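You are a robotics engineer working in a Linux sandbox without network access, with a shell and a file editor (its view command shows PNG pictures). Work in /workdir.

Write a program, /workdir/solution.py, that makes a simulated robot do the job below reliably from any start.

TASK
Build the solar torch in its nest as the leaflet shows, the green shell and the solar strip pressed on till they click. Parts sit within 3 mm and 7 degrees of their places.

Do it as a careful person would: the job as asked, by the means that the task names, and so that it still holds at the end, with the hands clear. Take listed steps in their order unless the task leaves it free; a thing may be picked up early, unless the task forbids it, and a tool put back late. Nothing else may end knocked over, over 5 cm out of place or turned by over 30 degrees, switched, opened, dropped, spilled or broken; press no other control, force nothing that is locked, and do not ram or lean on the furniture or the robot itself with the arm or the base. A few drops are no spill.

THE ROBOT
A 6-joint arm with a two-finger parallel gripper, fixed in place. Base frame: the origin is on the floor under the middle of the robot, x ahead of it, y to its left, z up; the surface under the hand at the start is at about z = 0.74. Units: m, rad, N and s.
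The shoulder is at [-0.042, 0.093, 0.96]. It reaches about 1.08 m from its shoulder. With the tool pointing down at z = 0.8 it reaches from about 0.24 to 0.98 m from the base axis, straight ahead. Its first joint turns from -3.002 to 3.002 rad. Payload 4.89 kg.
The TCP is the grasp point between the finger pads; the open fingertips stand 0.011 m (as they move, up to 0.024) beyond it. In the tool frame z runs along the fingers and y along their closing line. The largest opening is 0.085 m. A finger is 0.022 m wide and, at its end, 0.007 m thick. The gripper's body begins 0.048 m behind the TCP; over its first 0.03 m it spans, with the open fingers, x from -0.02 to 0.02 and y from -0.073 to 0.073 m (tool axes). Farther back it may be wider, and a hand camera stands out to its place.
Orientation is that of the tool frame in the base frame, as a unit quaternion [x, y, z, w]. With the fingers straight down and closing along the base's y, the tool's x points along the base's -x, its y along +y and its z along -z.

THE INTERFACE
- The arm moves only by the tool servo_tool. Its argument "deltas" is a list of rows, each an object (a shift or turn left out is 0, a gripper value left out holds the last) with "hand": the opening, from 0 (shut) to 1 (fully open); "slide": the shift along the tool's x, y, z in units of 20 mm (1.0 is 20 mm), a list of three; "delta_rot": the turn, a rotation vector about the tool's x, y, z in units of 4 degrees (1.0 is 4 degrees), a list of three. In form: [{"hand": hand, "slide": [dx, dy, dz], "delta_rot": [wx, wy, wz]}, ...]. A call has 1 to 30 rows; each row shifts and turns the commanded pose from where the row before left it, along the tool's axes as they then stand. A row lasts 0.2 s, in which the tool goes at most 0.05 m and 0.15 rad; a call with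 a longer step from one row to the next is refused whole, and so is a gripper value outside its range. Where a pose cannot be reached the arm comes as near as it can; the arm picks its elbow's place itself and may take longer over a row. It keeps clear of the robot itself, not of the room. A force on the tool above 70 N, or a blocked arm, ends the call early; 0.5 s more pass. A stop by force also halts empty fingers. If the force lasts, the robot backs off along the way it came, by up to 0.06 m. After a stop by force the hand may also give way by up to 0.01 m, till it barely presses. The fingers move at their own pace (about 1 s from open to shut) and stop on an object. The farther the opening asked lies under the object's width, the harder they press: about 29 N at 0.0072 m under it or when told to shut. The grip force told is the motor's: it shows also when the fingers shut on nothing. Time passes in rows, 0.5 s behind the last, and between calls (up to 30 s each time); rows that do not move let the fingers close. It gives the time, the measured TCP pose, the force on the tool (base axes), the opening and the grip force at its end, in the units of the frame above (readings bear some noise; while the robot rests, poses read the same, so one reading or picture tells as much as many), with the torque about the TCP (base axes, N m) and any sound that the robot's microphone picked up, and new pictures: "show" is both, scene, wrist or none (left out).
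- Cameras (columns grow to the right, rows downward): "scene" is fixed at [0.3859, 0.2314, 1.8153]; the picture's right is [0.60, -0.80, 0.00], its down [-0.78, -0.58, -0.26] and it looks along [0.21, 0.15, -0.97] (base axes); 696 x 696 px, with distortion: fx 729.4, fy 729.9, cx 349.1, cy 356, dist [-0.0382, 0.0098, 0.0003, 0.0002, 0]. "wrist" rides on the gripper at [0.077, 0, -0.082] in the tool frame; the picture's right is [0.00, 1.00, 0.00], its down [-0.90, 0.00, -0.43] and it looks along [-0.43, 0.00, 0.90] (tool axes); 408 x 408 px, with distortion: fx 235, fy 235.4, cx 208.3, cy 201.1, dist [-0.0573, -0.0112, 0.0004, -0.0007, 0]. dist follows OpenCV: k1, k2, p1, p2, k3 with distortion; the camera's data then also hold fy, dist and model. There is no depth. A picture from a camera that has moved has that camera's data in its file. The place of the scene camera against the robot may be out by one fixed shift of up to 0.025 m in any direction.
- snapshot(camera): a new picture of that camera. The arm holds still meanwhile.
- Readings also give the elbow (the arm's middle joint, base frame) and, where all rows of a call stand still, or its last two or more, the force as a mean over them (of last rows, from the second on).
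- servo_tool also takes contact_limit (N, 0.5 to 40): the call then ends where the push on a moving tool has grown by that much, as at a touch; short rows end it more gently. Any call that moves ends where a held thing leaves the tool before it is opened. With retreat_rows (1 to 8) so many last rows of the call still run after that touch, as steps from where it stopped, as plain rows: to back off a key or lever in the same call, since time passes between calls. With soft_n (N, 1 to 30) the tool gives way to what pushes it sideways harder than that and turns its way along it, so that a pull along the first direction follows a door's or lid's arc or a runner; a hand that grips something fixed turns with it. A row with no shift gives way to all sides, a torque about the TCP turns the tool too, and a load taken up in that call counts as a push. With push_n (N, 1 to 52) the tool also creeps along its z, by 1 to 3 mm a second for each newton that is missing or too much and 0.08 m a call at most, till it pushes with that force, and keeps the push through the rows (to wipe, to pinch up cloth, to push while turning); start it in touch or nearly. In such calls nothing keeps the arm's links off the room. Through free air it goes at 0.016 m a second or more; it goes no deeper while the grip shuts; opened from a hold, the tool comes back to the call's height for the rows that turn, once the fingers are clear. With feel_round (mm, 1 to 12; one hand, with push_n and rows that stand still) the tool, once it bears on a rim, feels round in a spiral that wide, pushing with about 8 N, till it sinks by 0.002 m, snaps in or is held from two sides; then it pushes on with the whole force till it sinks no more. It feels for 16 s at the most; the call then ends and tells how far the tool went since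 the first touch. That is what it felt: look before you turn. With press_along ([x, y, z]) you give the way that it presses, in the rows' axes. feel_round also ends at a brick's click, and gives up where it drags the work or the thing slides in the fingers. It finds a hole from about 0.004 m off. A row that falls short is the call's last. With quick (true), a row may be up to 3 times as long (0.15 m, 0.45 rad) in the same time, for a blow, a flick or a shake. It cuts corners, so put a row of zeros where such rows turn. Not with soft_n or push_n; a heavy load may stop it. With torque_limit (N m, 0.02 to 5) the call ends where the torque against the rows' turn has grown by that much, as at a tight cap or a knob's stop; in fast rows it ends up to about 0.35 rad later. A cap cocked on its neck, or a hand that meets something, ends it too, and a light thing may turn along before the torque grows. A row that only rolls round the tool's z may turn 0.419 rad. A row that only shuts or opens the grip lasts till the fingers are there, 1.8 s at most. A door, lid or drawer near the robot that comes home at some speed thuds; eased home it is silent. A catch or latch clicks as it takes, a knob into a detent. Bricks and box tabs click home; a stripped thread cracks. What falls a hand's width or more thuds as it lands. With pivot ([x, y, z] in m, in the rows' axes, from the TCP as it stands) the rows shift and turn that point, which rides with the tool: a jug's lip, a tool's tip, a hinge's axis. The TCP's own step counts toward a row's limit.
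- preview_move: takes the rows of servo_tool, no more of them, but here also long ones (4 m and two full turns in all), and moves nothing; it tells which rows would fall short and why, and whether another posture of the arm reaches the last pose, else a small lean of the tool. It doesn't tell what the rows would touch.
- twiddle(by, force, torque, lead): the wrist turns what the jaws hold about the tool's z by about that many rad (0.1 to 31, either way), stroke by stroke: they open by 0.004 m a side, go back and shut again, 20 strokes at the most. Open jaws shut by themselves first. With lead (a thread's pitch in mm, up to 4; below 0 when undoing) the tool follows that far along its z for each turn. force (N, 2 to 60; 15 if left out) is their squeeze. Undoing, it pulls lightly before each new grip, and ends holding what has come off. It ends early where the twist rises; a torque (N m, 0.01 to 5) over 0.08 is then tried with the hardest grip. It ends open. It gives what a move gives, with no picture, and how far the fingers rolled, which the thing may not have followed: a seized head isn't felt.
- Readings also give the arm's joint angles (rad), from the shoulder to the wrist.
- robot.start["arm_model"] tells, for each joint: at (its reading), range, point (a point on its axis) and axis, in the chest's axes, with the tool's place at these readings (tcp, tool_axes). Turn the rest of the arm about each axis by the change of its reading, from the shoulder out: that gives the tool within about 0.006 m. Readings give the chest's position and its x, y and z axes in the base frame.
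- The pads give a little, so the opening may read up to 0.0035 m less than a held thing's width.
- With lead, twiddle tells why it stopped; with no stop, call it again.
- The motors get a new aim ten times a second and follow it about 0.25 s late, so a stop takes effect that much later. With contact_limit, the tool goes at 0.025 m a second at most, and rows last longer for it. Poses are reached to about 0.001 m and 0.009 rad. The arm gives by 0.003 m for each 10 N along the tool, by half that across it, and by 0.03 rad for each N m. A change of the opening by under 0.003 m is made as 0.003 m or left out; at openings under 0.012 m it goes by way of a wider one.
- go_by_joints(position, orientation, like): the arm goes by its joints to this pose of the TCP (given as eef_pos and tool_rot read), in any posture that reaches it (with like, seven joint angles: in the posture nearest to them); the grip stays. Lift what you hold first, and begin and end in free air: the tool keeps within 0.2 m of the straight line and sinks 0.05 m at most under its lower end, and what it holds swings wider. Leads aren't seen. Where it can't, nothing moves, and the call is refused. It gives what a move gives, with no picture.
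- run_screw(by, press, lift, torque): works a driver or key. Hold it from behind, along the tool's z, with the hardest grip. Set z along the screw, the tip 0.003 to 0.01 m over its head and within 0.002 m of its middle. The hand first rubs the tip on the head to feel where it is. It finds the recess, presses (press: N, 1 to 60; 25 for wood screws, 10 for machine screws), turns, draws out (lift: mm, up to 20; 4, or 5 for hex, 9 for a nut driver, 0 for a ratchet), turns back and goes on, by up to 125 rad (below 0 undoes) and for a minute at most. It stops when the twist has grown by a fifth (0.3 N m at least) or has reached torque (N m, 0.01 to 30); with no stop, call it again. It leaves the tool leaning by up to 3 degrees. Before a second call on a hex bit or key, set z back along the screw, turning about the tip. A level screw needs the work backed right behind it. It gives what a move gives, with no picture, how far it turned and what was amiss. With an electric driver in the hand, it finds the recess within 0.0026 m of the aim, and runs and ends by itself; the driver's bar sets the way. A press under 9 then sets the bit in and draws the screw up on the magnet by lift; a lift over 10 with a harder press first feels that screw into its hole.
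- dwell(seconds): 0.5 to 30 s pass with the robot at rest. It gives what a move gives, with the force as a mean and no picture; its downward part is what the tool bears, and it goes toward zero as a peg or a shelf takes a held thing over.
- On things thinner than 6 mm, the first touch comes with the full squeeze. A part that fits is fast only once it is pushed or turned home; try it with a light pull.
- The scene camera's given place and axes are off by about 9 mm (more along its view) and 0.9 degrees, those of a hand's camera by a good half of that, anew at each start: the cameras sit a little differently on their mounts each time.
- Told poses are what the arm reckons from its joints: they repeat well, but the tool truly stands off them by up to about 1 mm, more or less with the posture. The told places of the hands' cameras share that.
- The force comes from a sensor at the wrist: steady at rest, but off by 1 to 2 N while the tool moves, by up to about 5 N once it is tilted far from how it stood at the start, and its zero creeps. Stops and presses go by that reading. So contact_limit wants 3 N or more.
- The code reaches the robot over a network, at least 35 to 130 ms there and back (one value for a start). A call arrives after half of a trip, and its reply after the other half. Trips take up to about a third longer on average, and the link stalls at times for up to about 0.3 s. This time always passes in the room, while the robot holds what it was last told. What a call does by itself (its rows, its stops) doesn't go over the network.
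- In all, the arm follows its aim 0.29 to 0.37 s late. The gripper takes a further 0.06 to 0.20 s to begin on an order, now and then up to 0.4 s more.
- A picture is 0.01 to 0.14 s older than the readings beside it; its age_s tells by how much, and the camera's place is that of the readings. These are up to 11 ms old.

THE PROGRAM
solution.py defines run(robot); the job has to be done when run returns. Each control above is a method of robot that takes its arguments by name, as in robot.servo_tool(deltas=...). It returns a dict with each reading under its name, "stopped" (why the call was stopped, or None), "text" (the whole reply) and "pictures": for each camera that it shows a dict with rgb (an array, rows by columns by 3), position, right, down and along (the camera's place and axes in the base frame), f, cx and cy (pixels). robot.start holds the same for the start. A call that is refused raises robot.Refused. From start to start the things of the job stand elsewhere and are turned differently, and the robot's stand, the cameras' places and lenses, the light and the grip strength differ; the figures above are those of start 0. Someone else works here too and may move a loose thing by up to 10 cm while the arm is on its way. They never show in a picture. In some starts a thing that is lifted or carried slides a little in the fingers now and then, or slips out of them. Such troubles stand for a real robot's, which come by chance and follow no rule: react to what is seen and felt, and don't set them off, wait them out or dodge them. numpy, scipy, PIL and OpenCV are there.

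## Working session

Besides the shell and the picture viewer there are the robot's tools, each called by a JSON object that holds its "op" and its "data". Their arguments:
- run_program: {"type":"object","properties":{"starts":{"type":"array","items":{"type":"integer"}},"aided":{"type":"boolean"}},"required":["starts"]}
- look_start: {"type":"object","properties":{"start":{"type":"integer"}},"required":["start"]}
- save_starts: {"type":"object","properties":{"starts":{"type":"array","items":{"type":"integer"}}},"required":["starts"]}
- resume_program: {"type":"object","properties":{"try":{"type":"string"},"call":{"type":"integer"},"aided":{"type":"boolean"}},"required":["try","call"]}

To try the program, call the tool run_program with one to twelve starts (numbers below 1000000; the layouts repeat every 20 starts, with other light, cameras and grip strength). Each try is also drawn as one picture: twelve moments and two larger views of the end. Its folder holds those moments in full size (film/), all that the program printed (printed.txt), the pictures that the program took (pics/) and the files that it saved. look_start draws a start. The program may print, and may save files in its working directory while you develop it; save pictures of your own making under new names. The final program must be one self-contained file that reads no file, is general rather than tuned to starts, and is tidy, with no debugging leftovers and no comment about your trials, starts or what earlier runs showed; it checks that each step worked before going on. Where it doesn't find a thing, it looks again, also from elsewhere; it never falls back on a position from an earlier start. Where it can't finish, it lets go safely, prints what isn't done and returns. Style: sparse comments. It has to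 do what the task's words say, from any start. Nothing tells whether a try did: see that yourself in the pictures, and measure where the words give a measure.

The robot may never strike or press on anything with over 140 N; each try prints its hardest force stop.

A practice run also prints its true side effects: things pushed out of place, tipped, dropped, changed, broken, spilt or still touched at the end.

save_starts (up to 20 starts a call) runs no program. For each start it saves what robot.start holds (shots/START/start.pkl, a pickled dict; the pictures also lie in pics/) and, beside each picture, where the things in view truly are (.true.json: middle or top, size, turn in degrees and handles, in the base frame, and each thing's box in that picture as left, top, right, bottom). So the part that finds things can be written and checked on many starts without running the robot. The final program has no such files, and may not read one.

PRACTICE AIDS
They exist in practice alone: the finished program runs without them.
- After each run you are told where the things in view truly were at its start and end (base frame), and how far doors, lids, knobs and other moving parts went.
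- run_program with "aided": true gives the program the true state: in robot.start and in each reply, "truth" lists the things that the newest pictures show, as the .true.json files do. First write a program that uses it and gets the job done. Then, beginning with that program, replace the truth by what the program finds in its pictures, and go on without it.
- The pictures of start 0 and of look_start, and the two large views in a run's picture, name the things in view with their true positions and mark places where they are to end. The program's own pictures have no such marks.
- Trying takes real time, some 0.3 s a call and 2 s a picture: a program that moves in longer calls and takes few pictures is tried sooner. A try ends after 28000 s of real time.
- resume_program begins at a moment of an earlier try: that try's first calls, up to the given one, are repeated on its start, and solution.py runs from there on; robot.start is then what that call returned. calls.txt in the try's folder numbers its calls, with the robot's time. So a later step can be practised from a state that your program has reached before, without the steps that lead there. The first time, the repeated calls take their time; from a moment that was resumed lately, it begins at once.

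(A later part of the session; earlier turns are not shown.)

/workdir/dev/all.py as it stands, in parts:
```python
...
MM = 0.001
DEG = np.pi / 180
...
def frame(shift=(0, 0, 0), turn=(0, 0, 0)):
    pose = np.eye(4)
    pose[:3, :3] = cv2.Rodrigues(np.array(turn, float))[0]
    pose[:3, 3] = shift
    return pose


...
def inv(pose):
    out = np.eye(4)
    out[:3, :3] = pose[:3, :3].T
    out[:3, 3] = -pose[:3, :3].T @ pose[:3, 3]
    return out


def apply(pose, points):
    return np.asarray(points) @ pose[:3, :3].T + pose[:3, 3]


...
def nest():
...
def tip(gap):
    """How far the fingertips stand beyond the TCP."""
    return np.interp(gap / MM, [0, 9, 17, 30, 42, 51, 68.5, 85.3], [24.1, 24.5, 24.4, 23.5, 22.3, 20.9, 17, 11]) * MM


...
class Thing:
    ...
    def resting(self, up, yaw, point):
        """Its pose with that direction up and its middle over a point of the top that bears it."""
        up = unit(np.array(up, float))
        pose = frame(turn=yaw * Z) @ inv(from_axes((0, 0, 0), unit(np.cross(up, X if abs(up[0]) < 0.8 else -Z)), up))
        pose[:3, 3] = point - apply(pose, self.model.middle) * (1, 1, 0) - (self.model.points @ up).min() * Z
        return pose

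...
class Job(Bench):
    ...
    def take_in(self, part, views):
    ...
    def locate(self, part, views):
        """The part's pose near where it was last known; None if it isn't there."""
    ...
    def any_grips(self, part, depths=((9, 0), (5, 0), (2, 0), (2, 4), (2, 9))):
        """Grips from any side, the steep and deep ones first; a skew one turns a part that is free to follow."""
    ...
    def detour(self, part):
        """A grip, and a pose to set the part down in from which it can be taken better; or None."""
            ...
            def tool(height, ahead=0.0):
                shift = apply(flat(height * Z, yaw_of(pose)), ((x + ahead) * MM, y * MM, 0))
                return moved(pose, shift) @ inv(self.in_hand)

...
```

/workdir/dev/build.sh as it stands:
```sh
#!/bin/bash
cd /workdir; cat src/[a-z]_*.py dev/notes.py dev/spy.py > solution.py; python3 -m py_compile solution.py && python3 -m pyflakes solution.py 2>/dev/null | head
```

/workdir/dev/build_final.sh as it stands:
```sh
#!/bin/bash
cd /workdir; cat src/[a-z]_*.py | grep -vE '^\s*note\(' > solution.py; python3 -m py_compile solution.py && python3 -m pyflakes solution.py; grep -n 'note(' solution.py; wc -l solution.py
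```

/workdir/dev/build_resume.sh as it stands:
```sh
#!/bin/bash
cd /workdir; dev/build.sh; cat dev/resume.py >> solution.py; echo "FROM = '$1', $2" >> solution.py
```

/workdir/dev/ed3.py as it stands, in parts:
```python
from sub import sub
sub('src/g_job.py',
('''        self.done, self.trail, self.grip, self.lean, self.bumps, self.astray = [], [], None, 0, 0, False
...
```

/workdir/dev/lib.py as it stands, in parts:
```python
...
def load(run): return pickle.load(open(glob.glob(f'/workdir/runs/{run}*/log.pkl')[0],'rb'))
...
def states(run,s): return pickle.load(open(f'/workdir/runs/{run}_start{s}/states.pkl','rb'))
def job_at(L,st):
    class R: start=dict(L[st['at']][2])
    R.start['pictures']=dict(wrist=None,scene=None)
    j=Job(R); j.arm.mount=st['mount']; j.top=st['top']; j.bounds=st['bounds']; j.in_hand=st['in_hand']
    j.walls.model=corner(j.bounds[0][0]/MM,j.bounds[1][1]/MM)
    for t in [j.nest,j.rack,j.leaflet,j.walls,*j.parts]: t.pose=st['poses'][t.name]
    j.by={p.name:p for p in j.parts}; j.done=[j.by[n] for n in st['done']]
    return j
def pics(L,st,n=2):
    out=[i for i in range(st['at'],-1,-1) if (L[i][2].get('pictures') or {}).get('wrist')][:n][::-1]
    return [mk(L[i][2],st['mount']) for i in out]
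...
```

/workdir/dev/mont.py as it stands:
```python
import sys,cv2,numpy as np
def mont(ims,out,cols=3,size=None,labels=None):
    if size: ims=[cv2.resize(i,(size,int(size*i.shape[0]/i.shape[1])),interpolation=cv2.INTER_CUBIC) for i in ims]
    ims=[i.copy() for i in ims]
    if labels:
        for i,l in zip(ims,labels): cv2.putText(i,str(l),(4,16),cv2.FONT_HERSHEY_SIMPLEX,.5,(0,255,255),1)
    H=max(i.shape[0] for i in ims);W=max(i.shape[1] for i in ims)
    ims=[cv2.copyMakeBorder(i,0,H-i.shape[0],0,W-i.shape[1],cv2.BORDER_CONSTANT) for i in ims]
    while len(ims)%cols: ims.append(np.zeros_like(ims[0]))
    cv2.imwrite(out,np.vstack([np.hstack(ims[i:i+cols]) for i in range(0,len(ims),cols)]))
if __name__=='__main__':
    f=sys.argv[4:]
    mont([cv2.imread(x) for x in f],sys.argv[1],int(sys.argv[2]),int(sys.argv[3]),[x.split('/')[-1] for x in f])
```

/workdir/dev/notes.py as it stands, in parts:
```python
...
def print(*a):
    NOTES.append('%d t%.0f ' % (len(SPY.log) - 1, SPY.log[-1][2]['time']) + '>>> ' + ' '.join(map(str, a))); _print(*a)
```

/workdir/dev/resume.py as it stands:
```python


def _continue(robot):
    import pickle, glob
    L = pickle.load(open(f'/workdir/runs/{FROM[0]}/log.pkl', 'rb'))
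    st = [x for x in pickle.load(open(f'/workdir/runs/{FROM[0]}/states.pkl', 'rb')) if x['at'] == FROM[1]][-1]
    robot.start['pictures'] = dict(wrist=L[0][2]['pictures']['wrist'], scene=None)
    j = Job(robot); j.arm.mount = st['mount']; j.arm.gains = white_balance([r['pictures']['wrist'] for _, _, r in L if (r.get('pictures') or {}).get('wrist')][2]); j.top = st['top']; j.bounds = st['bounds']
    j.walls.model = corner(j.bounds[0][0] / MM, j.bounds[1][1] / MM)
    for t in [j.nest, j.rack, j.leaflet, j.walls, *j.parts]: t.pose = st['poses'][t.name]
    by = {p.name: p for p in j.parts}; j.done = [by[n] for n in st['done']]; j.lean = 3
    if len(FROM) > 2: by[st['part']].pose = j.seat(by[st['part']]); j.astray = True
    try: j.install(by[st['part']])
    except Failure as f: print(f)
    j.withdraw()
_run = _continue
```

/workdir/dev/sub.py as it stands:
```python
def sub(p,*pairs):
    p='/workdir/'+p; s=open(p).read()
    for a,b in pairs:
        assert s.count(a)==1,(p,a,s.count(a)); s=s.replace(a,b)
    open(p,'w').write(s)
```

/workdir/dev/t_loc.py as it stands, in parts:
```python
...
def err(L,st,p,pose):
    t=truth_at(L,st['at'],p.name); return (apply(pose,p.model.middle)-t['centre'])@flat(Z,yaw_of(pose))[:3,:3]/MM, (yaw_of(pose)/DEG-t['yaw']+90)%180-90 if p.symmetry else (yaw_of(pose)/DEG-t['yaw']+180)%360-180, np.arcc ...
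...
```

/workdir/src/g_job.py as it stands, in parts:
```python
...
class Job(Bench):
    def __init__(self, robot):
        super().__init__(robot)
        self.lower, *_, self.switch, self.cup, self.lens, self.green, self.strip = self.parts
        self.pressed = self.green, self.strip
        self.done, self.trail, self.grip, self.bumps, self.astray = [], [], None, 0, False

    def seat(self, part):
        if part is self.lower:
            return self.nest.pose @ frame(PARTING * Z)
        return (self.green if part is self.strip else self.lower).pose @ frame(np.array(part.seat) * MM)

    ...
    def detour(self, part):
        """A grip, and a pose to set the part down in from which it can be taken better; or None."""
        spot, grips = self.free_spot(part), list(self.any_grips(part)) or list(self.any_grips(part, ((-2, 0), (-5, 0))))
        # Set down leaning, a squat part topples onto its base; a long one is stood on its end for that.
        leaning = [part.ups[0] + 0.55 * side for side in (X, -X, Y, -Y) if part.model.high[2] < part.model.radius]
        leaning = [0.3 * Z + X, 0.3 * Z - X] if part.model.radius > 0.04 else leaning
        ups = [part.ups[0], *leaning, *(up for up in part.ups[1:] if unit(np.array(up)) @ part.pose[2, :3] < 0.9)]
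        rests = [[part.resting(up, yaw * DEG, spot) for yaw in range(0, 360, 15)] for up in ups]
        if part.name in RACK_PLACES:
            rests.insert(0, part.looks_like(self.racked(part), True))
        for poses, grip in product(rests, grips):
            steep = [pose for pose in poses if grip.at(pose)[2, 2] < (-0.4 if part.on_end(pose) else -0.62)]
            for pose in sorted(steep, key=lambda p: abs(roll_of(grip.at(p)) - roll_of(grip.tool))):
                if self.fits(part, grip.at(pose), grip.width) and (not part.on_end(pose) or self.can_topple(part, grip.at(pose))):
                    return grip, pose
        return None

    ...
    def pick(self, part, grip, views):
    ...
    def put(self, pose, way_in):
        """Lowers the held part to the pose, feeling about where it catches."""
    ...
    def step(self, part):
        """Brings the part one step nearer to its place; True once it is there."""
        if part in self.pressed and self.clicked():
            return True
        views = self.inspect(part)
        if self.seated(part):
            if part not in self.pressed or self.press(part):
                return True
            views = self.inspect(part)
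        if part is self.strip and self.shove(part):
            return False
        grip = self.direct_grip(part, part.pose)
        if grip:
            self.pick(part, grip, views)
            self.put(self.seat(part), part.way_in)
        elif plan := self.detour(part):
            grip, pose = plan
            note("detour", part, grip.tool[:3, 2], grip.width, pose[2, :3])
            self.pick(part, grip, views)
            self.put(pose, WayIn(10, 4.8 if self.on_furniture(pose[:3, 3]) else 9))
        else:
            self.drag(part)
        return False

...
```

{"op": "resume_program", "data": {"try": "041_start181", "call": 59, "aided": true}}

```text
start 181: the program ran to its end; ended at 273 s after 13 calls; force stops 0; side effects: none; picture: runs/044_start181/film.png
truly, at the start (base frame, m): lower shell middle [0.534, 0.526, 0.75], turned -58.0 degrees; charging pin block middle [0.756, 0.413, 0.751], turned -110.0 degrees; torch battery middle [0.724, 0.119, 0.751], turned 115.0 degrees; circuit board middle [0.827, 0.283, 0.747], turned -18.0 degrees; switch block middle [0.603, 0.304, 0.75], turned 65.0 degrees; lamp cup middle [0.814, 0.173, 0.771], turned -135.0 degrees; round lens middle [0.769, 0.218, 0.771], turned -45.0 degrees; upper shell middle [0.485, 0.351, 0.754], turned -63.0 degrees; solar strip middle [0.882, 0.105, 0.76], turned -45.0 degrees
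truly, at the end (base frame, m): lower shell middle [0.67, 0.373, 0.767], turned -46.0 degrees; charging pin block middle [0.622, 0.423, 0.778], turned -45.0 degrees; torch battery middle [0.648, 0.397, 0.778], turned -45.0 degrees; circuit board middle [0.827, 0.283, 0.747], turned -18.0 degrees; switch block middle [0.603, 0.304, 0.75], turned 65.0 degrees; lamp cup middle [0.814, 0.173, 0.771], turned -135.0 degrees; round lens middle [0.769, 0.218, 0.771], turned -45.0 degrees; upper shell middle [0.485, 0.351, 0.754], turned -63.0 degrees; solar strip middle [0.882, 0.105, 0.76], turned -45.0 degrees; leaflet middle [0.87, 0.576, 0.873], turned -44.0 degrees
battery: the torch had rolled in the nest
```

```bash
cd /workdir && cut -c1-200 runs/044_start181/notes.txt; cd dev;  export OMP_NUM_THREADS=1 OPENBLAS_NUM_THREADS=1; python - <<'EOF'
from lib import *
L=pickle.load(open('/workdir/runs/044_start181/log.pkl','rb'))
for i,(n,a,r) in enumerate(L):
    print(i,[(t['name'][:7],np.round(t['centre'],4).tolist(),t['tilt']) for t in r.get('truth') or [] if t['name'] in('lower shell','torch battery')], r['finger_gap'], r['stopped'], r['ft_force'])
EOF
```

```text
3 t246 rolled [[-40.52 0.384] [-35.54 0.508] [-25.21 0.416] [-27.14 0.744] [-13.34 0.318] [-19.86 0.412] [9.67 0.311] [15.04 0.339] [29.21 0.343] [27.82 0.275] [40.77 0.339] [39.06 0.281]]
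6 t256 level [-0.18 -0.21 0.25]
7 t258 >>> battery: the torch had rolled in the nest
11 t269 torch [0.564 0.83 0.83 0.83] [-0.33 -0.07 0.316] [-0.10 0.028 -0.60]
11 t269 locate battery [0.687 0.83 0.85]
11 t269 truth battery err [0.247 0.53 0.381] yaw -1 tilt 3/0
11 t269 off seat battery [0.481 0.714 0.00] [2.90 -0.18 0.093]
0 [('lower s', [0.663, 0.366, 0.772], 27), ('torch b', [0.644, 0.393, 0.782], 27)] 0.0347 None [-0.2, -0.4, 0.0]
1 [('lower s', [0.663, 0.366, 0.772], 27), ('torch b', [0.644, 0.393, 0.782], 27)] 0.0347 None [-0.1, -0.3, 0.0]
2 [('lower s', [0.663, 0.366, 0.772], 27), ('torch b', [0.644, 0.393, 0.782], 27)] 0.0849 None [0.0, -0.3, -0.4]
3 [('lower s', [0.663, 0.366, 0.772], 27), ('torch b', [0.644, 0.393, 0.782], 27)] 0.0849 None [-0.2, -0.6, -0.3]
4 [('lower s', [0.663, 0.366, 0.772], 27), ('torch b', [0.644, 0.393, 0.782], 27)] 0.0849 None [0.1, -0.6, 0.0]
5 [('lower s', [0.663, 0.366, 0.772], 27), ('torch b', [0.644, 0.393, 0.782], 27)] 0.0344 None [-0.1, -0.1, -0.4]
6 [('lower s', [0.67, 0.373, 0.767], 0), ('torch b', [0.648, 0.397, 0.778], 0)] 0.0344 None [0.3, -0.8, 2.0]
7 [('lower s', [0.67, 0.373, 0.767], 0), ('torch b', [0.648, 0.397, 0.778], 0)] 0.0344 None [-0.4, -0.6, 0.2]
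8 [('lower s', [0.67, 0.373, 0.767], 0), ('torch b', [0.648, 0.397, 0.778], 0)] 0.0344 None [0.1, -0.5, -0.2]
9 [('lower s', [0.67, 0.373, 0.767], 0), ('torch b', [0.648, 0.397, 0.778], 0)] 0.0344 None [0.4, -0.4, 0.0]
10 [('lower s', [0.67, 0.373, 0.767], 0), ('torch b', [0.648, 0.397, 0.778], 0)] 0.0853 None [0.5, -0.7, 0.0]
11 [('lower s', [0.67, 0.373, 0.767], 0), ('torch b', [0.648, 0.397, 0.778], 0)] 0.0853 None [-0.1, -0.8, -0.1]
12 [('lower s', [0.67, 0.373, 0.767], 0), ('torch b', [0.648, 0.397, 0.778], 0)] 0.0853 None [0.5, -0.4, -0.7]
13 [('lower s', [0.67, 0.373, 0.767], 0), ('torch b', [0.648, 0.397, 0.778], 0)] 0.0853 None [0.2, -0.6, -0.4]
```

```bash
cd /workdir && cat > solution.py <<'EOF'
def run(robot):
    r = robot.snapshot(camera="wrist")
    print(robot.start["eef_pos"], robot.start["tool_rot"], robot.start["finger_gap"], robot.start["ft_force"], robot.start["stopped"])
    for t in r["truth"]:
        if t["name"] in ("lower shell", "torch battery", "charging pin block"):
            print(t["name"], t["centre"], t["yaw"], t["tilt"])
EOF
```

```text
(no output)
```

{"op": "resume_program", "data": {"try": "041_start181", "call": 55, "aided": true}}

```text
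start 181: the program ran to its end; ended at 223 s after 1 calls; force stops 0; side effects: nt battery is still touched; picture: runs/045_start181/film.png
truly, at the start (base frame, m): lower shell middle [0.534, 0.526, 0.75], turned -58.0 degrees; charging pin block middle [0.756, 0.413, 0.751], turned -110.0 degrees; torch battery middle [0.724, 0.119, 0.751], turned 115.0 degrees; circuit board middle [0.827, 0.283, 0.747], turned -18.0 degrees; switch block middle [0.603, 0.304, 0.75], turned 65.0 degrees; lamp cup middle [0.814, 0.173, 0.771], turned -135.0 degrees; round lens middle [0.769, 0.218, 0.771], turned -45.0 degrees; upper shell middle [0.485, 0.351, 0.754], turned -63.0 degrees; solar strip middle [0.882, 0.105, 0.76], turned -45.0 degrees
truly, at the end (base frame, m): lower shell middle [0.671, 0.373, 0.767], turned -45.0 degrees; charging pin block middle [0.622, 0.423, 0.778], turned -45.0 degrees; torch battery middle [0.649, 0.396, 0.787], turned -45.0 degrees; circuit board middle [0.827, 0.283, 0.747], turned -18.0 degrees; switch block middle [0.603, 0.304, 0.75], turned 65.0 degrees; lamp cup middle [0.814, 0.173, 0.771], turned -135.0 degrees; round lens middle [0.769, 0.218, 0.771], turned -45.0 degrees; upper shell middle [0.485, 0.351, 0.754], turned -63.0 degrees; solar strip middle [0.882, 0.105, 0.76], turned -45.0 degrees; leaflet middle [0.87, 0.576, 0.873], turned -44.0 degrees
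[0.6482, 0.3962, 0.8097] [0.382, 0.924, 0.009, 0.008] 0.026 [-0.3, -0.4, -0.3] stopped in row 4: the force on the tool changed by as much as was asked; the commanded pose now lies on the row's line, as far along as the tool got
lower shell [0.671, 0.373, 0.767] -45.0 1
charging pin block [0.622, 0.423, 0.778] -45.0 1
torch battery [0.649, 0.396, 0.787] -45.0 1
```

```bash
cd /workdir && cat dev/build_inject.sh; cat dev/inject.py; dev/build_inject.sh '["lower shell","pin block","battery","circuit board","switch","lamp cup","lens","green shell","solar strip"]' 3; echo "SHARE = -.25, .95" >> solution.py; tail -3 solution.py
```

```text
#!/bin/bash
cd /workdir; dev/build.sh; cat dev/inject.py >> solution.py; echo "POOL, COUNT = $1, $2" >> solution.py; python3 -m py_compile solution.py


import os as _os, sys as _sys
_PLAN = {}
def _plan(robot):
    import re
    seed = int(abs(robot.start['pictures']['scene']['f']) * 1000 + abs(robot.start['eef_pos'][0]) * 1e4)
    rng = np.random.default_rng(seed)
    pool = POOL
    names = rng.choice(pool, COUNT, replace=False)
    _PLAN.update({str(n): rng.uniform(*SHARE) for n in names})
_old_getattr = _Spy.__getattr__
def _getattr(self, name):
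    plain = _old_getattr(self, name)
    if name != 'servo_tool': return plain
    def call(**kw):
        f = _sys._getframe(1); names = []
        while f: names.append((f.f_code.co_name, f.f_locals.get('self'))); f = f.f_back
        job = next((s for n, s in names if isinstance(s, Job)), None)
        if job and job.held and job.held.name in _PLAN and (_PLAN[job.held.name] < 0 or any(n == 'travel' for n, _ in names) and len(kw['deltas']) > 5):
            share = _PLAN.pop(job.held.name); rows = [dict(r) for r in kw['deltas']] + [{}] * 2; k = 1 if share < 0 else min(int(share * len(rows)), len(rows) - 4, 26)
            rows[k] = dict(rows[k], hand=min(1, (job.arm.gap + .012) / OPEN))
            plain(deltas=rows[:k + 4], show='none')
            out = plain(deltas=[{'hand': 0}]); out['stopped'] = 'INJECT %s left the tool' % job.held.name
            SPY.log[-1][2]['stopped'] = out['stopped']
            return out
        return plain(**kw)
    return call
_Spy.__getattr__ = _getattr
_run2 = run
def run(robot):
    _plan(robot); _run2(robot)
    _plan(robot); _run2(robot)
POOL, COUNT = ["lower shell","pin block","battery","circuit board","switch","lamp cup","lens","green shell","solar strip"], 3
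SHARE = -.25, .95
```

{"op": "run_program", "data": {"starts": [182,183,184,185,186,187,188,189,190,191,192,193], "aided": true}}

```text
start 182: the program ran to its end; ended at 1038 s after 258 calls; force stops 0; side effects: none; picture: runs/046_start182/film.png
truly, at the start (base frame, m): lower shell middle [0.792, 0.124, 0.75], turned -97.0 degrees; charging pin block middle [0.981, -0.454, 0.751], turned 26.0 degrees; torch battery middle [0.591, -0.171, 0.751], turned 116.0 degrees; circuit board middle [0.691, -0.362, 0.747], turned 46.0 degrees; switch block middle [0.595, 0.229, 0.75], turned -175.0 degrees; lamp cup middle [0.748, -0.353, 0.771], turned 180.0 degrees; round lens middle [0.748, -0.29, 0.771], turned -90.0 degrees; upper shell middle [0.905, 0.048, 0.754], turned -100.0 degrees; solar strip middle [0.748, -0.45, 0.76], turned -90.0 degrees
truly, at the end (base frame, m): lower shell middle [0.787, -0.11, 0.767], turned -90.0 degrees; upper shell middle [0.786, -0.11, 0.794], turned -90.0 degrees; solar strip middle [0.786, -0.098, 0.798], turned -90.0 degrees; leaflet middle [1.07, -0.119, 0.873], turned -88.0 degrees
lower shell: INJECT lower shell left the tool
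lamp cup: INJECT lamp cup left the tool
solar strip: INJECT solar strip left the tool
The torch is built.

start 183: the program ran to its end; ended at 726 s after 217 calls; force stops 0; side effects: none; picture: runs/046_start183/film.png
truly, at the start (base frame, m): lower shell middle [0.474, 0.016, 0.75], turned -110.0 degrees; charging pin block middle [0.462, -0.249, 0.751], turned -111.0 degrees; torch battery middle [0.688, -0.457, 0.751], turned 161.0 degrees; circuit board middle [0.51, -0.269, 0.747], turned -7.0 degrees; switch block middle [0.747, 0.033, 0.75], turned -23.0 degrees; lamp cup middle [0.548, -0.503, 0.771], turned 180.0 degrees; round lens middle [0.548, -0.44, 0.771], turned -90.0 degrees; upper shell middle [0.637, 0.004, 0.754], turned -59.0 degrees; solar strip middle [0.549, -0.595, 0.76], turned -83.0 degrees
truly, at the end (base frame, m): lower shell middle [0.589, -0.261, 0.767], turned -90.0 degrees; upper shell middle [0.59, -0.261, 0.794], turned -90.0 degrees; solar strip middle [0.59, -0.249, 0.798], turned -90.0 degrees; leaflet middle [0.87, -0.275, 0.873], turned -86.0 degrees
battery: stopped in row 1: the held thing left the tool; the commanded pose is now the measured one
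circuit board: INJECT circuit board left the tool
green shell: INJECT green shell left the tool
solar strip: INJECT solar strip left the tool
The torch is built.

start 184: the program ran to its end; ended at 770 s after 199 calls; force stops 0; side effects: none; picture: runs/046_start184/film.png
truly, at the start (base frame, m): lower shell middle [0.419, 0.311, 0.75], turned -70.0 degrees; charging pin block middle [0.837, 0.241, 0.751], turned 138.0 degrees; torch battery middle [0.719, 0.372, 0.751], turned 109.0 degrees; circuit board middle [0.861, 0.166, 0.747], turned 73.0 degrees; switch block middle [0.603, 0.218, 0.75], turned -23.0 degrees; lamp cup middle [0.849, 0.067, 0.771], turned -135.0 degrees; round lens middle [0.805, 0.112, 0.771], turned -45.0 degrees; upper shell middle [0.541, 0.531, 0.754], turned -61.0 degrees; solar strip middle [0.918, -0.001, 0.76], turned -45.0 degrees
truly, at the end (base frame, m): lower shell middle [0.706, 0.268, 0.767], turned -45.0 degrees; upper shell middle [0.705, 0.268, 0.794], turned -45.0 degrees; solar strip middle [0.697, 0.276, 0.798], turned -45.0 degrees; leaflet middle [0.974, 0.385, 0.873], turned -42.0 degrees
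lower shell: INJECT lower shell left the tool
lamp cup: INJECT lamp cup left the tool
lens: INJECT lens left the tool
The torch is built.

start 185: the program ran to its end; ended at 638 s after 202 calls; force stops 0; side effects: none; picture: runs/046_start185/film.png
truly, at the start (base frame, m): lower shell middle [0.329, 0.386, 0.75], turned -40.0 degrees; charging pin block middle [0.616, 0.169, 0.751], turned 100.0 degrees; torch battery middle [0.813, 0.196, 0.751], turned 46.0 degrees; circuit board middle [0.685, -0.041, 0.747], turned -136.0 degrees; switch block middle [0.452, 0.379, 0.75], turned 103.0 degrees; lamp cup middle [0.743, 0.103, 0.771], turned -135.0 degrees; round lens middle [0.699, 0.147, 0.771], turned -45.0 degrees; upper shell middle [0.493, 0.519, 0.754], turned -68.0 degrees; solar strip middle [0.811, 0.038, 0.76], turned -40.0 degrees
truly, at the end (base frame, m): upper shell middle [0.6, 0.303, 0.794], turned -45.0 degrees; solar strip middle [0.592, 0.311, 0.798], turned -45.0 degrees; leaflet middle [0.851, 0.412, 0.873], turned -52.0 degrees
battery: INJECT battery left the tool
lens: INJECT lens left the tool
green shell: INJECT green shell left the tool
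The torch is built.

start 186: the program ran to its end; ended at 745 s after 220 calls; force stops 0; side effects: none; picture: runs/046_start186/film.png
truly, at the start (base frame, m): lower shell middle [0.493, 0.413, 0.75], turned -26.0 degrees; charging pin block middle [0.931, 0.147, 0.751], turned 132.0 degrees; torch battery middle [0.678, -0.078, 0.751], turned 45.0 degrees; circuit board middle [1.036, 0.073, 0.747], turned -54.0 degrees; switch block middle [0.533, 0.224, 0.75], turned 136.0 degrees; lamp cup middle [0.814, 0.032, 0.771], turned -135.0 degrees; round lens middle [0.769, 0.077, 0.771], turned -45.0 degrees; upper shell middle [0.787, 0.24, 0.754], turned 140.0 degrees; solar strip middle [0.885, -0.04, 0.76], turned -44.0 degrees
truly, at the end (base frame, m): lower shell middle [0.67, 0.231, 0.767], turned -45.0 degrees; upper shell middle [0.671, 0.231, 0.794], turned -45.0 degrees; solar strip middle [0.662, 0.24, 0.798], turned -45.0 degrees; leaflet middle [0.865, 0.436, 0.873], turned -46.0 degrees
lower shell: INJECT lower shell left the tool
circuit board: INJECT circuit board left the tool
lamp cup: INJECT lamp cup left the tool
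The torch is built.

start 187: the program ran to its end; ended at 2602 s after 413 calls; force stops 0; side effects: none; picture: runs/046_start187/film.png
truly, at the start (base frame, m): lower shell middle [0.105, 0.532, 0.75], turned -19.0 degrees; charging pin block middle [0.498, 0.432, 0.751], turned 134.0 degrees; torch battery middle [0.538, 0.701, 0.751], turned 104.0 degrees; circuit board middle [0.432, 0.72, 0.747], turned -179.0 degrees; switch block middle [0.157, 0.649, 0.75], turned 139.0 degrees; lamp cup middle [0.503, 0.548, 0.771], turned -90.0 degrees; round lens middle [0.44, 0.548, 0.771], turned 0.0 degrees; upper shell middle [-0.102, 0.62, 0.754], turned -87.0 degrees; solar strip middle [0.6, 0.548, 0.76], turned 0.0 degrees
truly, at the end (base frame, m): lower shell middle [0.26, 0.587, 0.767], turned 0.0 degrees; upper shell middle [0.26, 0.587, 0.794], turned 0.0 degrees; solar strip middle [0.403, 0.601, 0.746], turned 35.0 degrees; leaflet middle [0.236, 0.885, 0.873], turned 0.0 degrees
pin block: INJECT pin block left the tool
battery: INJECT battery left the tool
green shell: INJECT green shell left the tool
solar strip: stopped in row 11: the held thing left the tool; the commanded pose is now the measured one
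Stopped: no success with the solar strip.
Not fitted: solar strip

start 188: the program ran to its end; ended at 908 s after 269 calls; force stops 0; side effects: none; picture: runs/046_start188/film.png
truly, at the start (base frame, m): lower shell middle [0.453, 0.362, 0.75], turned -69.0 degrees; charging pin block middle [0.649, 0.409, 0.751], turned -91.0 degrees; torch battery middle [0.996, 0.23, 0.751], turned 6.0 degrees; circuit board middle [0.943, -0.056, 0.747], turned 124.0 degrees; switch block middle [0.727, 0.168, 0.75], turned 10.0 degrees; lamp cup middle [0.779, 0.067, 0.771], turned -135.0 degrees; round lens middle [0.734, 0.112, 0.771], turned -45.0 degrees; upper shell middle [0.52, 0.477, 0.754], turned -36.0 degrees; solar strip middle [0.847, -0.001, 0.76], turned -45.0 degrees
truly, at the end (base frame, m): lower shell middle [0.634, 0.267, 0.767], turned -45.0 degrees; upper shell middle [0.634, 0.267, 0.794], turned -45.0 degrees; solar strip middle [0.626, 0.275, 0.798], turned -45.0 degrees; leaflet middle [0.847, 0.46, 0.873], turned -47.0 degrees
pin block: INJECT pin block left the tool
circuit board: INJECT circuit board left the tool
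lens: INJECT lens left the tool
The torch is built.

start 189: the program ran to its end; ended at 855 s after 253 calls; force stops 0; side effects: none; picture: runs/046_start189/film.png
truly, at the start (base frame, m): lower shell middle [0.449, 0.372, 0.75], turned -56.0 degrees; charging pin block middle [0.81, 0.24, 0.751], turned 105.0 degrees; torch battery middle [0.614, -0.074, 0.751], turned -107.0 degrees; circuit board middle [0.55, 0.152, 0.747], turned -55.0 degrees; switch block middle [0.689, 0.424, 0.75], turned 170.0 degrees; lamp cup middle [0.743, 0.103, 0.771], turned -135.0 degrees; round lens middle [0.699, 0.147, 0.771], turned -45.0 degrees; upper shell middle [0.397, 0.646, 0.754], turned -72.0 degrees; solar strip middle [0.808, 0.03, 0.76], turned -45.0 degrees
truly, at the end (base frame, m): lower shell middle [0.601, 0.303, 0.767], turned -45.0 degrees; upper shell middle [0.6, 0.302, 0.794], turned -45.0 degrees; solar strip middle [0.591, 0.31, 0.798], turned -45.0 degrees; leaflet middle [0.787, 0.525, 0.873], turned -43.0 degrees
lower shell: INJECT lower shell left the tool
battery: INJECT battery left the tool
green shell: INJECT green shell left the tool
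green shell: there is no free way
The torch is built.

start 190: the program ran to its end; ended at 716 s after 224 calls; force stops 0; side effects: none; picture: runs/046_start190/film.png
truly, at the start (base frame, m): lower shell middle [0.515, 0.247, 0.75], turned -33.0 degrees; charging pin block middle [0.917, 0.084, 0.751], turned -47.0 degrees; torch battery middle [0.823, 0.122, 0.751], turned 160.0 degrees; circuit board middle [0.77, 0.24, 0.747], turned -28.0 degrees; switch block middle [0.631, 0.12, 0.75], turned 63.0 degrees; lamp cup middle [0.814, 0.032, 0.771], turned -135.0 degrees; round lens middle [0.769, 0.077, 0.771], turned -45.0 degrees; upper shell middle [0.649, 0.381, 0.754], turned 127.0 degrees; solar strip middle [0.879, -0.034, 0.76], turned -42.0 degrees
truly, at the end (base frame, m): lower shell middle [0.67, 0.231, 0.767], turned -45.0 degrees; upper shell middle [0.671, 0.232, 0.794], turned -45.0 degrees; solar strip middle [0.663, 0.24, 0.798], turned -45.0 degrees; leaflet middle [0.845, 0.469, 0.873], turned -47.0 degrees
lower shell: INJECT lower shell left the tool
pin block: INJECT pin block left the tool
pin block: it left the fingers
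lens: INJECT lens left the tool
The torch is built.

start 191: the program ran to its end; ended at 881 s after 259 calls; force stops 0; side effects: none; picture: runs/046_start191/film.png
truly, at the start (base frame, m): lower shell middle [0.45, 0.548, 0.75], turned -51.0 degrees; charging pin block middle [0.99, 0.118, 0.751], turned 139.0 degrees; torch battery middle [0.6, 0.255, 0.751], turned -6.0 degrees; circuit board middle [0.785, -0.009, 0.747], turned 77.0 degrees; switch block middle [0.434, 0.456, 0.75], turned 119.0 degrees; lamp cup middle [0.779, 0.138, 0.771], turned -135.0 degrees; round lens middle [0.734, 0.182, 0.771], turned -45.0 degrees; upper shell middle [0.513, 0.705, 0.754], turned -32.0 degrees; solar strip middle [0.85, 0.065, 0.76], turned -41.0 degrees; leaflet middle [0.749, 0.465, 0.873], turned -44.0 degrees
truly, at the end (base frame, m): lower shell middle [0.635, 0.337, 0.767], turned -45.0 degrees; round lens middle [0.689, 0.282, 0.779], turned -36.0 degrees; upper shell middle [0.635, 0.337, 0.794], turned -45.0 degrees; solar strip middle [0.627, 0.345, 0.798], turned -45.0 degrees; leaflet middle [0.749, 0.465, 0.873], turned -44.0 degrees
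battery: INJECT battery left the tool
lamp cup: INJECT lamp cup left the tool
green shell: INJECT green shell left the tool
The torch is built.

start 192: the program ran to its end; ended at 789 s after 221 calls; force stops 0; side effects: none; picture: runs/046_start192/film.png
truly, at the start (base frame, m): lower shell middle [0.35, 0.441, 0.75], turned -16.0 degrees; charging pin block middle [0.726, -0.058, 0.751], turned -40.0 degrees; torch battery middle [0.56, 0.167, 0.751], turned -38.0 degrees; circuit board middle [0.898, -0.025, 0.747], turned -80.0 degrees; switch block middle [0.65, 0.385, 0.75], turned 18.0 degrees; lamp cup middle [0.743, 0.103, 0.771], turned -135.0 degrees; round lens middle [0.699, 0.147, 0.771], turned -45.0 degrees; upper shell middle [0.446, 0.606, 0.754], turned -119.0 degrees; solar strip middle [0.812, 0.034, 0.76], turned -45.0 degrees
truly, at the end (base frame, m): lower shell middle [0.599, 0.302, 0.767], turned -45.0 degrees; round lens middle [0.654, 0.247, 0.779], turned -14.0 degrees; upper shell middle [0.599, 0.302, 0.794], turned -45.0 degrees; solar strip middle [0.591, 0.31, 0.798], turned -45.0 degrees; leaflet middle [0.823, 0.476, 0.873], turned -46.0 degrees
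pin block: the fingers did not close on it
battery: INJECT battery left the tool
green shell: INJECT green shell left the tool
solar strip: INJECT solar strip left the tool
The torch is built.

start 193: the program ran to its end; ended at 726 s after 196 calls; force stops 0; side effects: none; picture: runs/046_start193/film.png
truly, at the start (base frame, m): lower shell middle [0.013, 0.549, 0.75], turned -2.0 degrees; charging pin block middle [0.126, 0.669, 0.751], turned 14.0 degrees; torch battery middle [0.463, 0.403, 0.751], turned 67.0 degrees; circuit board middle [0.14, 0.38, 0.747], turned -105.0 degrees; switch block middle [0.167, 0.659, 0.75], turned 103.0 degrees; lamp cup middle [0.453, 0.498, 0.771], turned -90.0 degrees; round lens middle [0.39, 0.498, 0.771], turned 0.0 degrees; upper shell middle [-0.111, 0.687, 0.754], turned -122.0 degrees; solar strip middle [0.55, 0.498, 0.76], turned 0.0 degrees; leaflet middle [0.228, 0.819, 0.873], turned 1.0 degrees
truly, at the end (base frame, m): upper shell middle [0.211, 0.538, 0.794], turned 0.0 degrees; solar strip middle [0.199, 0.538, 0.798], turned 0.0 degrees; leaflet middle [0.228, 0.819, 0.873], turned 1.0 degrees
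pin block: INJECT pin block left the tool
battery: INJECT battery left the tool
lamp cup: INJECT lamp cup left the tool
The torch is built.
```

```bash
cd /workdir && dev/build_final.sh 2>/dev/null; sed -n '/solar strip: stopped/,$p' runs/046_start187/notes.txt | grep -vE ' torch |off seat' | cut -c1-150 | head -48; cd dev; export OMP_NUM_THREADS=1 OPENBLAS_NUM_THREADS=1; cat see.py
```

```text
1756 solution.py
179 t582 >>> solar strip: stopped in row 11: the held thing left the tool; the commanded pose is now the measured one
184 t592 locate solar strip []
184 t592 >>> not there solar strip
186 t631 locate solar strip [0.539 0.514 0.238 0.791 0.791 0.791 0.791]
186 t631 truth solar strip err [-1.01 -0.03 -0.03] yaw 0 tilt 171/172
189 t666 drag solar strip [43.30 25.00 0.00] 0 [-0.22 -0.34 0.81]
194 t680 locate solar strip [0.546 0.478 0.83 0.83 0.82 0.82]
194 t680 off middle solar strip
196 t718 locate solar strip [0.408 0.481 0.195 0.768 0.767 0.766 0.766]
196 t718 truth solar strip err [0.002 0.035 -0.40] yaw 0 tilt 172/172
199 t753 drag solar strip [43.30 25.00 0.00] 0 [0.12 -0.02 1.09]
204 t766 locate solar strip [0.523 0.424 0.81 0.81 0.81 0.81]
204 t766 off middle solar strip
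206 t803 locate solar strip [0.539 0.499 0.253 0.80 0.799 0.799 0.798]
206 t803 truth solar strip err [-0.04 -0.17 0.047] yaw 1 tilt 173/173
209 t840 drag solar strip [25.00 43.30 0.00] 0 [0.229 -0.13 0.639]
214 t853 locate solar strip [0.541 0.485 0.228 0.749 0.748 0.748 0.748]
214 t853 off middle solar strip
216 t890 locate solar strip [0.559 0.36 0.257 0.81 0.80 0.80 0.80]
216 t890 truth solar strip err [-0.68 0.164 -0.30] yaw 0 tilt 172/173
219 t926 drag solar strip [43.30 25.00 0.00] 0 [-0.25 0.3 0.684]
224 t940 locate solar strip [0.524 0.394 0.81 0.81 0.81 0.81]
224 t940 off middle solar strip
226 t977 locate solar strip [0.573 0.528 0.245 0.82 0.82 0.82 0.82]
226 t977 truth solar strip err [0.723 -0.37 -0.85] yaw -180 tilt 172/173
229 t1014 drag solar strip [25.00 43.30 0.00] 0 [0.302 0.253 1.03]
234 t1028 locate solar strip [0.55 0.371 0.233 0.775 0.775 0.774 0.774]
234 t1028 off middle solar strip
236 t1065 locate solar strip [0.419 0.38 0.263 0.83 0.83 0.83 0.83]
236 t1065 truth solar strip err [0.328 0.204 -0.37] yaw -180 tilt 172/173
239 t1102 drag solar strip [25.00 43.30 0.00] 0 [0.231 0.86 0.754]
244 t1116 locate solar strip [0.563 0.48 0.24 0.74 0.74 0.74 0.74]
244 t1116 off middle solar strip
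246 t1153 locate solar strip [0.421 0.379 0.26 0.82 0.81 0.81 0.81]
246 t1153 truth solar strip err [-0.73 -0.16 -0.38] yaw 1 tilt 172/173
249 t1190 drag solar strip [25.00 43.30 0.00] 0 [-0.03 0.388 0.67]
254 t1203 locate solar strip [0.543 0.372 0.25 0.766 0.766 0.765 0.765]
254 t1203 off middle solar strip
256 t1240 locate solar strip [0.573 0.528 0.262 0.84 0.84 0.84 0.84]
256 t1240 truth solar strip err [0.012 0.078 -0.52] yaw 180 tilt 172/173
259 t1277 drag solar strip [25.00 43.30 0.00] 0 [-0.03 0.87 0.704]
264 t1290 locate solar strip [0.572 0.486 0.233 0.796 0.796 0.796 0.796]
264 t1290 off middle solar strip
266 t1326 locate solar strip [0.569 0.375 0.26 0.82 0.82 0.82 0.82]
266 t1326 truth solar strip err [0.563 -0.21 -0.46] yaw 180 tilt 171/173
269 t1363 drag solar strip [25.00 43.30 0.00] 0 [0.574 0.385 0.547]
274 t1377 locate solar strip [0.566 0.482 0.212 0.793 0.793 0.793 0.792]
274 t1377 off middle solar strip
import sys; from lib import *
def true_pose(p,t):
    return t
ims=[]
for spec in sys.argv[2:]:
    run,s,at=spec.split('/'); L=spy(run,s); st=[x for x in states(run,s) if x['at']==int(at)][-1]; j=job_at(L,st); p=j.by[st['part']]
    t=truth_at(L,st['at'],p.name); print(spec,p.name,np.round(apply(inv(j.nest.pose),t['centre'])/MM),t['yaw']-yaw_of(j.nest.pose)/DEG,t['tilt'], 'believed', None if p.pose is None else np.round(apply(inv(j.nest.pose),p.middle)/MM))
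    for v in pics(L,st): ims.append(cv2.resize(overlay(v,[],3,(np.array(t['centre']),int(sys.argv[1]))),(390,390)))
while len(ims)%4: ims.append(ims[0]*0)
cv2.imwrite('/tmp/see.png',np.vstack([np.hstack(ims[i:i+4]) for i in range(0,len(ims),4)]))
```

```bash
cd /workdir/dev; export OMP_NUM_THREADS=1 OPENBLAS_NUM_THREADS=1; python see.py 85 046/187/186 046/187/276
```

```text
046/187/186 solar strip [130.  -1.   7.] 37.94762650440385 172 believed [108. -13.   1.]
046/187/276 solar strip [135.   4.   7.] 38.94762650440385 173 believed [135.   4.   7.]
```

View /tmp/see.png

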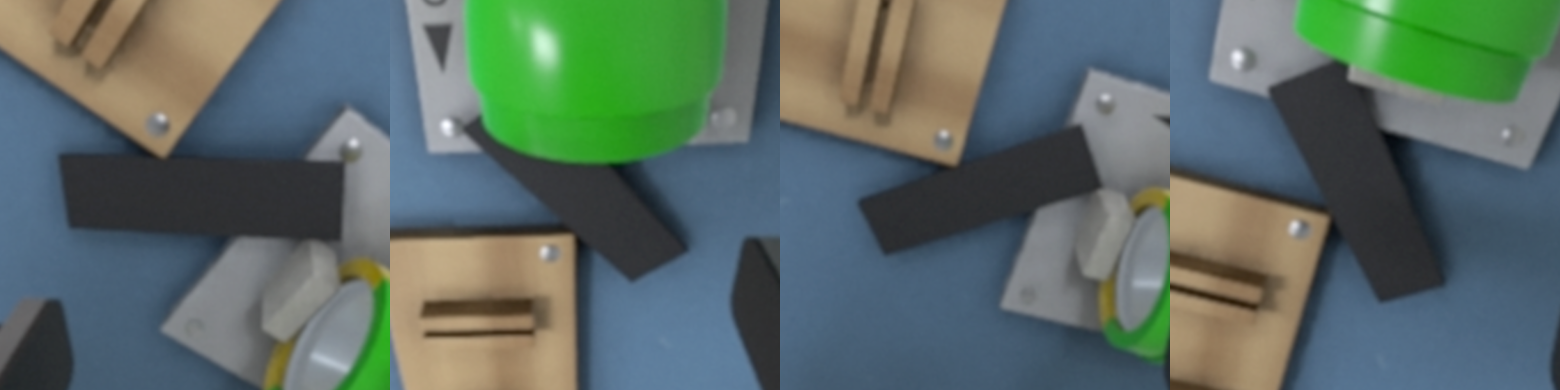

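```bash
cd /workdir/dev; export OMP_NUM_THREADS=1 OPENBLAS_NUM_THREADS=1; cat > t_x.py <<'EOF'
import sys,lib; from lib import *
from t_loc import err
lib.note=lambda *a: None
for at in (186,):
    run,s='046','187'
    L=spy(run,s); st=[x for x in states(run,s) if x['at']==at][-1]; j=job_at(L,st); p=j.by[st['part']]; vs=pics(L,st); j.astray=True
    j.take_in(p,vs); p.pose=j.locate(p,vs); print(err(L,st,p,p.pose))
    G=list(j.any_grips(p)); print(len(G))
    for g in G[:30]: print(np.round((inv(p.pose)@g.tool@frame(tip(g.width)*Z))[:3,3]/MM,1), np.round(g.tool[:3,2],2), g.opening)
    print(j.detour(p))
EOF
python t_x.py; cat t_plan.py
```

```text
(array([-1.01, -0.03, -0.03]), np.float64(0.20966192090332925), np.float64(-0.6580920935692234))
20
[40.5  0.  -2.3] [ 0.34  0.38 -0.86] 0.030000000000000002
[40.5  0.  -2.3] [ 0.34  0.38 -0.86] 0.030000000000000002
[23.7 -0.  -2.7] [-0.61 -0.37 -0.7 ] 0.030000000000000002
[40.3 -2.3 -2. ] [ 0.23  0.45 -0.86] 0.04176249273686455
[-18.9  -2.2   1.2] [-0.62  0.   -0.78] 0.061723391032150104
[-18.9  -2.2   1.2] [-0.62  0.   -0.78] 0.061723391032150104
[-18.9  -2.1   0.6] [-0.71 -0.02 -0.7 ] 0.061723391032150104
[-8.  -4.4 -0.1] [-0.51  0.03 -0.86] 0.061723391032150104
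[-8.  -4.4 -0.1] [-0.51  0.03 -0.86] 0.061723391032150104
[-8.  -4.4 -0.1] [-0.51  0.03 -0.86] 0.061723391032150104
[-8.  -4.4 -0.1] [-0.51  0.03 -0.86] 0.061723391032150104
[-7.8 -4.2 -1.3] [-0.62  0.   -0.78] 0.061723391032150104
[-7.8 -4.2 -1.3] [-0.62  0.   -0.78] 0.061723391032150104
[-22.8  -4.2  -1.3] [-0.62  0.   -0.78] 0.061723391032150104
[-7.8 -4.2 -1.3] [-0.62  0.   -0.78] 0.061723391032150104
[-7.8 -4.2 -1.3] [-0.62  0.   -0.78] 0.061723391032150104
[-22.8  -4.2  -1.3] [-0.62  0.   -0.78] 0.061723391032150104
[-7.4 -3.9 -2.4] [-0.71 -0.02 -0.7 ] 0.061723391032150104
[-7.4 -3.9 -2.4] [-0.71 -0.02 -0.7 ] 0.061723391032150104
[-22.4  -3.9  -2.4] [-0.71 -0.02 -0.7 ] 0.061723391032150104
None
import sys,lib; from lib import *
L=spy('015',5); S=states('015',5); rng=np.random.default_rng(int(sys.argv[1]))
for name in sys.argv[2:]:
    st=[s for s in S if s['part']==name and s['tag']=='inspect'][0]
    for up in make_parts()[[p.name for p in make_parts()].index(name)].ups:
        j=job_at(L,st); p=j.by[name]; t0=time.time()
        p.pose=p.resting(up,rng.uniform(0,6.3),apply(j.nest.pose,(rng.uniform(-.1,.15),-.1,0))); txt=[]
        for k in range(5):
            g=j.direct_grip(p,p.pose)
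            if g: txt.append('direct(tilt %.0f)'%np.degrees(np.arccos(-g.tool[2,2]))); break
            plan=j.detour(p)
            if not plan: txt.append('none'); break
            g,p.pose=plan
            txt.append('w%.0f tilt %.0f>%.0f up%s z%.0f'%(g.width/MM,np.degrees(np.arccos(-g.tool[2,2])),np.degrees(np.arccos(-g.at(p.pose)[2,2])),p.pose[2,:3].round(1),(p.foot[2]-j.top)/MM))
            if p.foot[2]<j.top+.002: u=max(p.ups,key=lambda u:unit(np.array(u))@p.pose[2,:3]); p.pose=p.resting(u,yaw_of(p.pose),p.foot) if unit(np.array(u))@p.pose[2,:3]<.99 else p.pose
        print(name,np.round(up,2),' | '.join(txt),'%.0fs'%(time.time()-t0),flush=True)
```

```bash
cd /workdir && cp -r src /tmp/src_046 && python - <<'EOF'
import sys; sys.path.insert(0,'dev')
from sub import sub
sub('src/g_job.py',
('''        self.done, self.trail, self.grip, self.bumps, self.astray = [], [], None, 0, False
''','''        self.done, self.trail, self.grip, self.bumps = [], [], None, 0
        self.astray = self.dragged = False
'''),
('''        rests = [[part.resting(up, yaw * DEG, spot) for yaw in range(0, 360, 15)] for up in ups]
''','''        # Where dragging has not helped, it is carried into the open as it lies.
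        ups += [part.pose[2, :3]] * self.dragged
        rests = [[part.resting(up, yaw * DEG, spot) for yaw in range(0, 360, 15)] for up in ups]
'''),
('''        if grip:
            self.pick(part, grip, views)
            self.put(self.seat(part), part.way_in)
        elif plan := self.detour(part):
''','''        plan = not grip and self.detour(part)
        self.dragged = not (grip or plan)
        if grip:
            self.pick(part, grip, views)
            self.put(self.seat(part), part.way_in)
        elif plan:
'''))
EOF
cd dev; export OMP_NUM_THREADS=1 OPENBLAS_NUM_THREADS=1; cat > t_x.py <<'EOF'
import sys,lib; from lib import *
from t_loc import err
lib.note=lambda *a: None
for at in map(int,sys.argv[1:]):
    run,s='046','187'
    L=spy(run,s); st=[x for x in states(run,s) if x['at']==at][-1]; j=job_at(L,st); p=j.by[st['part']]; vs=pics(L,st); j.astray=True; j.dragged=True
    j.take_in(p,vs); p.pose=j.locate(p,vs); print(err(L,st,p,p.pose))
    t0=time.time(); plan=j.detour(p); print(time.time()-t0)
    if plan:
        g,pose=plan; print(np.round((inv(p.pose)@g.tool@frame(tip(g.width)*Z))[:3,3]/MM,1), np.round(g.tool[:3,2],2), g.opening, pose[2,:3], apply(inv(j.nest.pose),pose[:3,3]))
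EOF
python t_x.py 196 & python t_x.py 276; wait
```

```text
(array([ 0.  ,  0.04, -0.41]), np.float64(0.3528601311407158), np.float64(0.44401429907526335))
5.931254863739014
[40.5 -0.  -2.2] [ 0.34  0.37 -0.86] 0.030000000000000002 [-0.09 -0.09 -0.99] [ 0.   -0.17  0.01]
(array([ 0.18,  0.34, -0.79]), np.float64(-0.25312333408695054), np.float64(-0.678123862739227))
5.707756280899048
[-32.2  -0.    3.4] [-0.06  0.08 -0.99] 0.034 [ 0.09  0.1  -0.99] [-0.   -0.17  0.01]
```

```bash
cd /workdir && dev/build_resume.sh 046_start187 186; tail -1 solution.py
```

```text
FROM = '046_start187', 186
```

{"op": "resume_program", "data": {"try": "046_start187", "call": 186, "aided": true}}

```text
start 187: the program ran to its end; ended at 884 s after 59 calls; force stops 0; side effects: none; picture: runs/047_start187/film.png
truly, at the start (base frame, m): lower shell middle [0.105, 0.532, 0.75], turned -19.0 degrees; charging pin block middle [0.498, 0.432, 0.751], turned 134.0 degrees; torch battery middle [0.538, 0.701, 0.751], turned 104.0 degrees; circuit board middle [0.432, 0.72, 0.747], turned -179.0 degrees; switch block middle [0.157, 0.649, 0.75], turned 139.0 degrees; lamp cup middle [0.503, 0.548, 0.771], turned -90.0 degrees; round lens middle [0.44, 0.548, 0.771], turned 0.0 degrees; upper shell middle [-0.102, 0.62, 0.754], turned -87.0 degrees; solar strip middle [0.6, 0.548, 0.76], turned 0.0 degrees
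truly, at the end (base frame, m): upper shell middle [0.261, 0.589, 0.794], turned 0.0 degrees; solar strip middle [0.249, 0.589, 0.798], turned 0.0 degrees; leaflet middle [0.236, 0.885, 0.873], turned 0.0 degrees
```

```bash
cd /workdir && grep -vE ' torch |off seat' runs/047_start187/notes.txt | cut -c1-150 | head -60
```

```text
2 t639 locate solar strip [0.554 0.523 0.225 0.83 0.82 0.82 0.82]
2 t639 truth solar strip err [-0.90 -0.11 0.027] yaw 0 tilt 171/172
5 t678 drag solar strip [43.30 25.00 0.00] 0 [-0.06 0.154 0.55]
10 t692 locate solar strip [0.535 0.478 0.82 0.82 0.82 0.82]
10 t692 off middle solar strip
12 t728 locate solar strip [0.561 0.521 0.259 0.84 0.84 0.83 0.83]
12 t728 truth solar strip err [-1.13 -0.32 -0.26] yaw 0 tilt 172/172
12 t728 detour solar strip [0.346 0.37 -0.86] 0.025 [-0.09 -0.09 -0.99]
15 t769 hover solar strip 0.708 0.469 [0.99 -0.20 -0.07]
17 t773 gripped solar strip 24.80 [0.612 -0.00 -0.16] 30.00
19 t778 in hand solar strip 0.703 0.703
19 t778 slid [0.002 0.004 0.39] [0. -0.14 -0.]
19 t778 truth solar strip err [0.112 0.092 -1.22] yaw -0 tilt 172/172
21 t781 down solar strip [0 0] 0.198 -2.50 [0.24 -0.45 -0.04] True
26 t795 locate solar strip [0.98 0.94 0.372]
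26 t795 detour solar strip [-0.61 -0.35 -0.70] 0.025 [0.96 0.00 0.287]
28 t806 hover solar strip 0.787 0.628 [0.327 -0.11 -0.01]
30 t811 gripped solar strip 24.80 [0.638 -0.00 -0.23] 39.00
32 t818 in hand solar strip 0.661 0.661
32 t818 slid [-0.00 -0.00 0.678] [-0. -0.59 0.]
32 t818 truth solar strip err [-0.27 -0.51 0.203] yaw 1 tilt 73/73
34 t822 down solar strip [0 0] 0.93 -2.50 [-0.78 0.372 -0.50] True
39 t836 locate solar strip [1.03 0.449 0.00]
39 t836 truth solar strip err [0.073 0.482 -0.44] yaw 180 tilt 0/0
41 t844 hover solar strip 0.88 0.90 [0.92 -0.17 -0.00]
43 t848 gripped solar strip 24.80 [0.179 -0.00 -0.49] 39.00
45 t853 in hand solar strip 0.688 0.688
45 t853 slid [-0.02 -0.01 0.85] [-0. -0.41 -0.00]
45 t853 truth solar strip err [0.036 -0.16 -0.99] yaw 0 tilt 1/1
47 t856 down solar strip [0 0] 0.395 0.368 [-0.04 0.492 -0.40] False
52 t868 locate solar strip [1.00]
52 t868 truth solar strip err [0.016 -0.90 -0.75] yaw -0 tilt 2/3
55 t877 touch -0.71 -0.57
56 t879 push 23 [0.293 -1.31 2.55] [snap]
```

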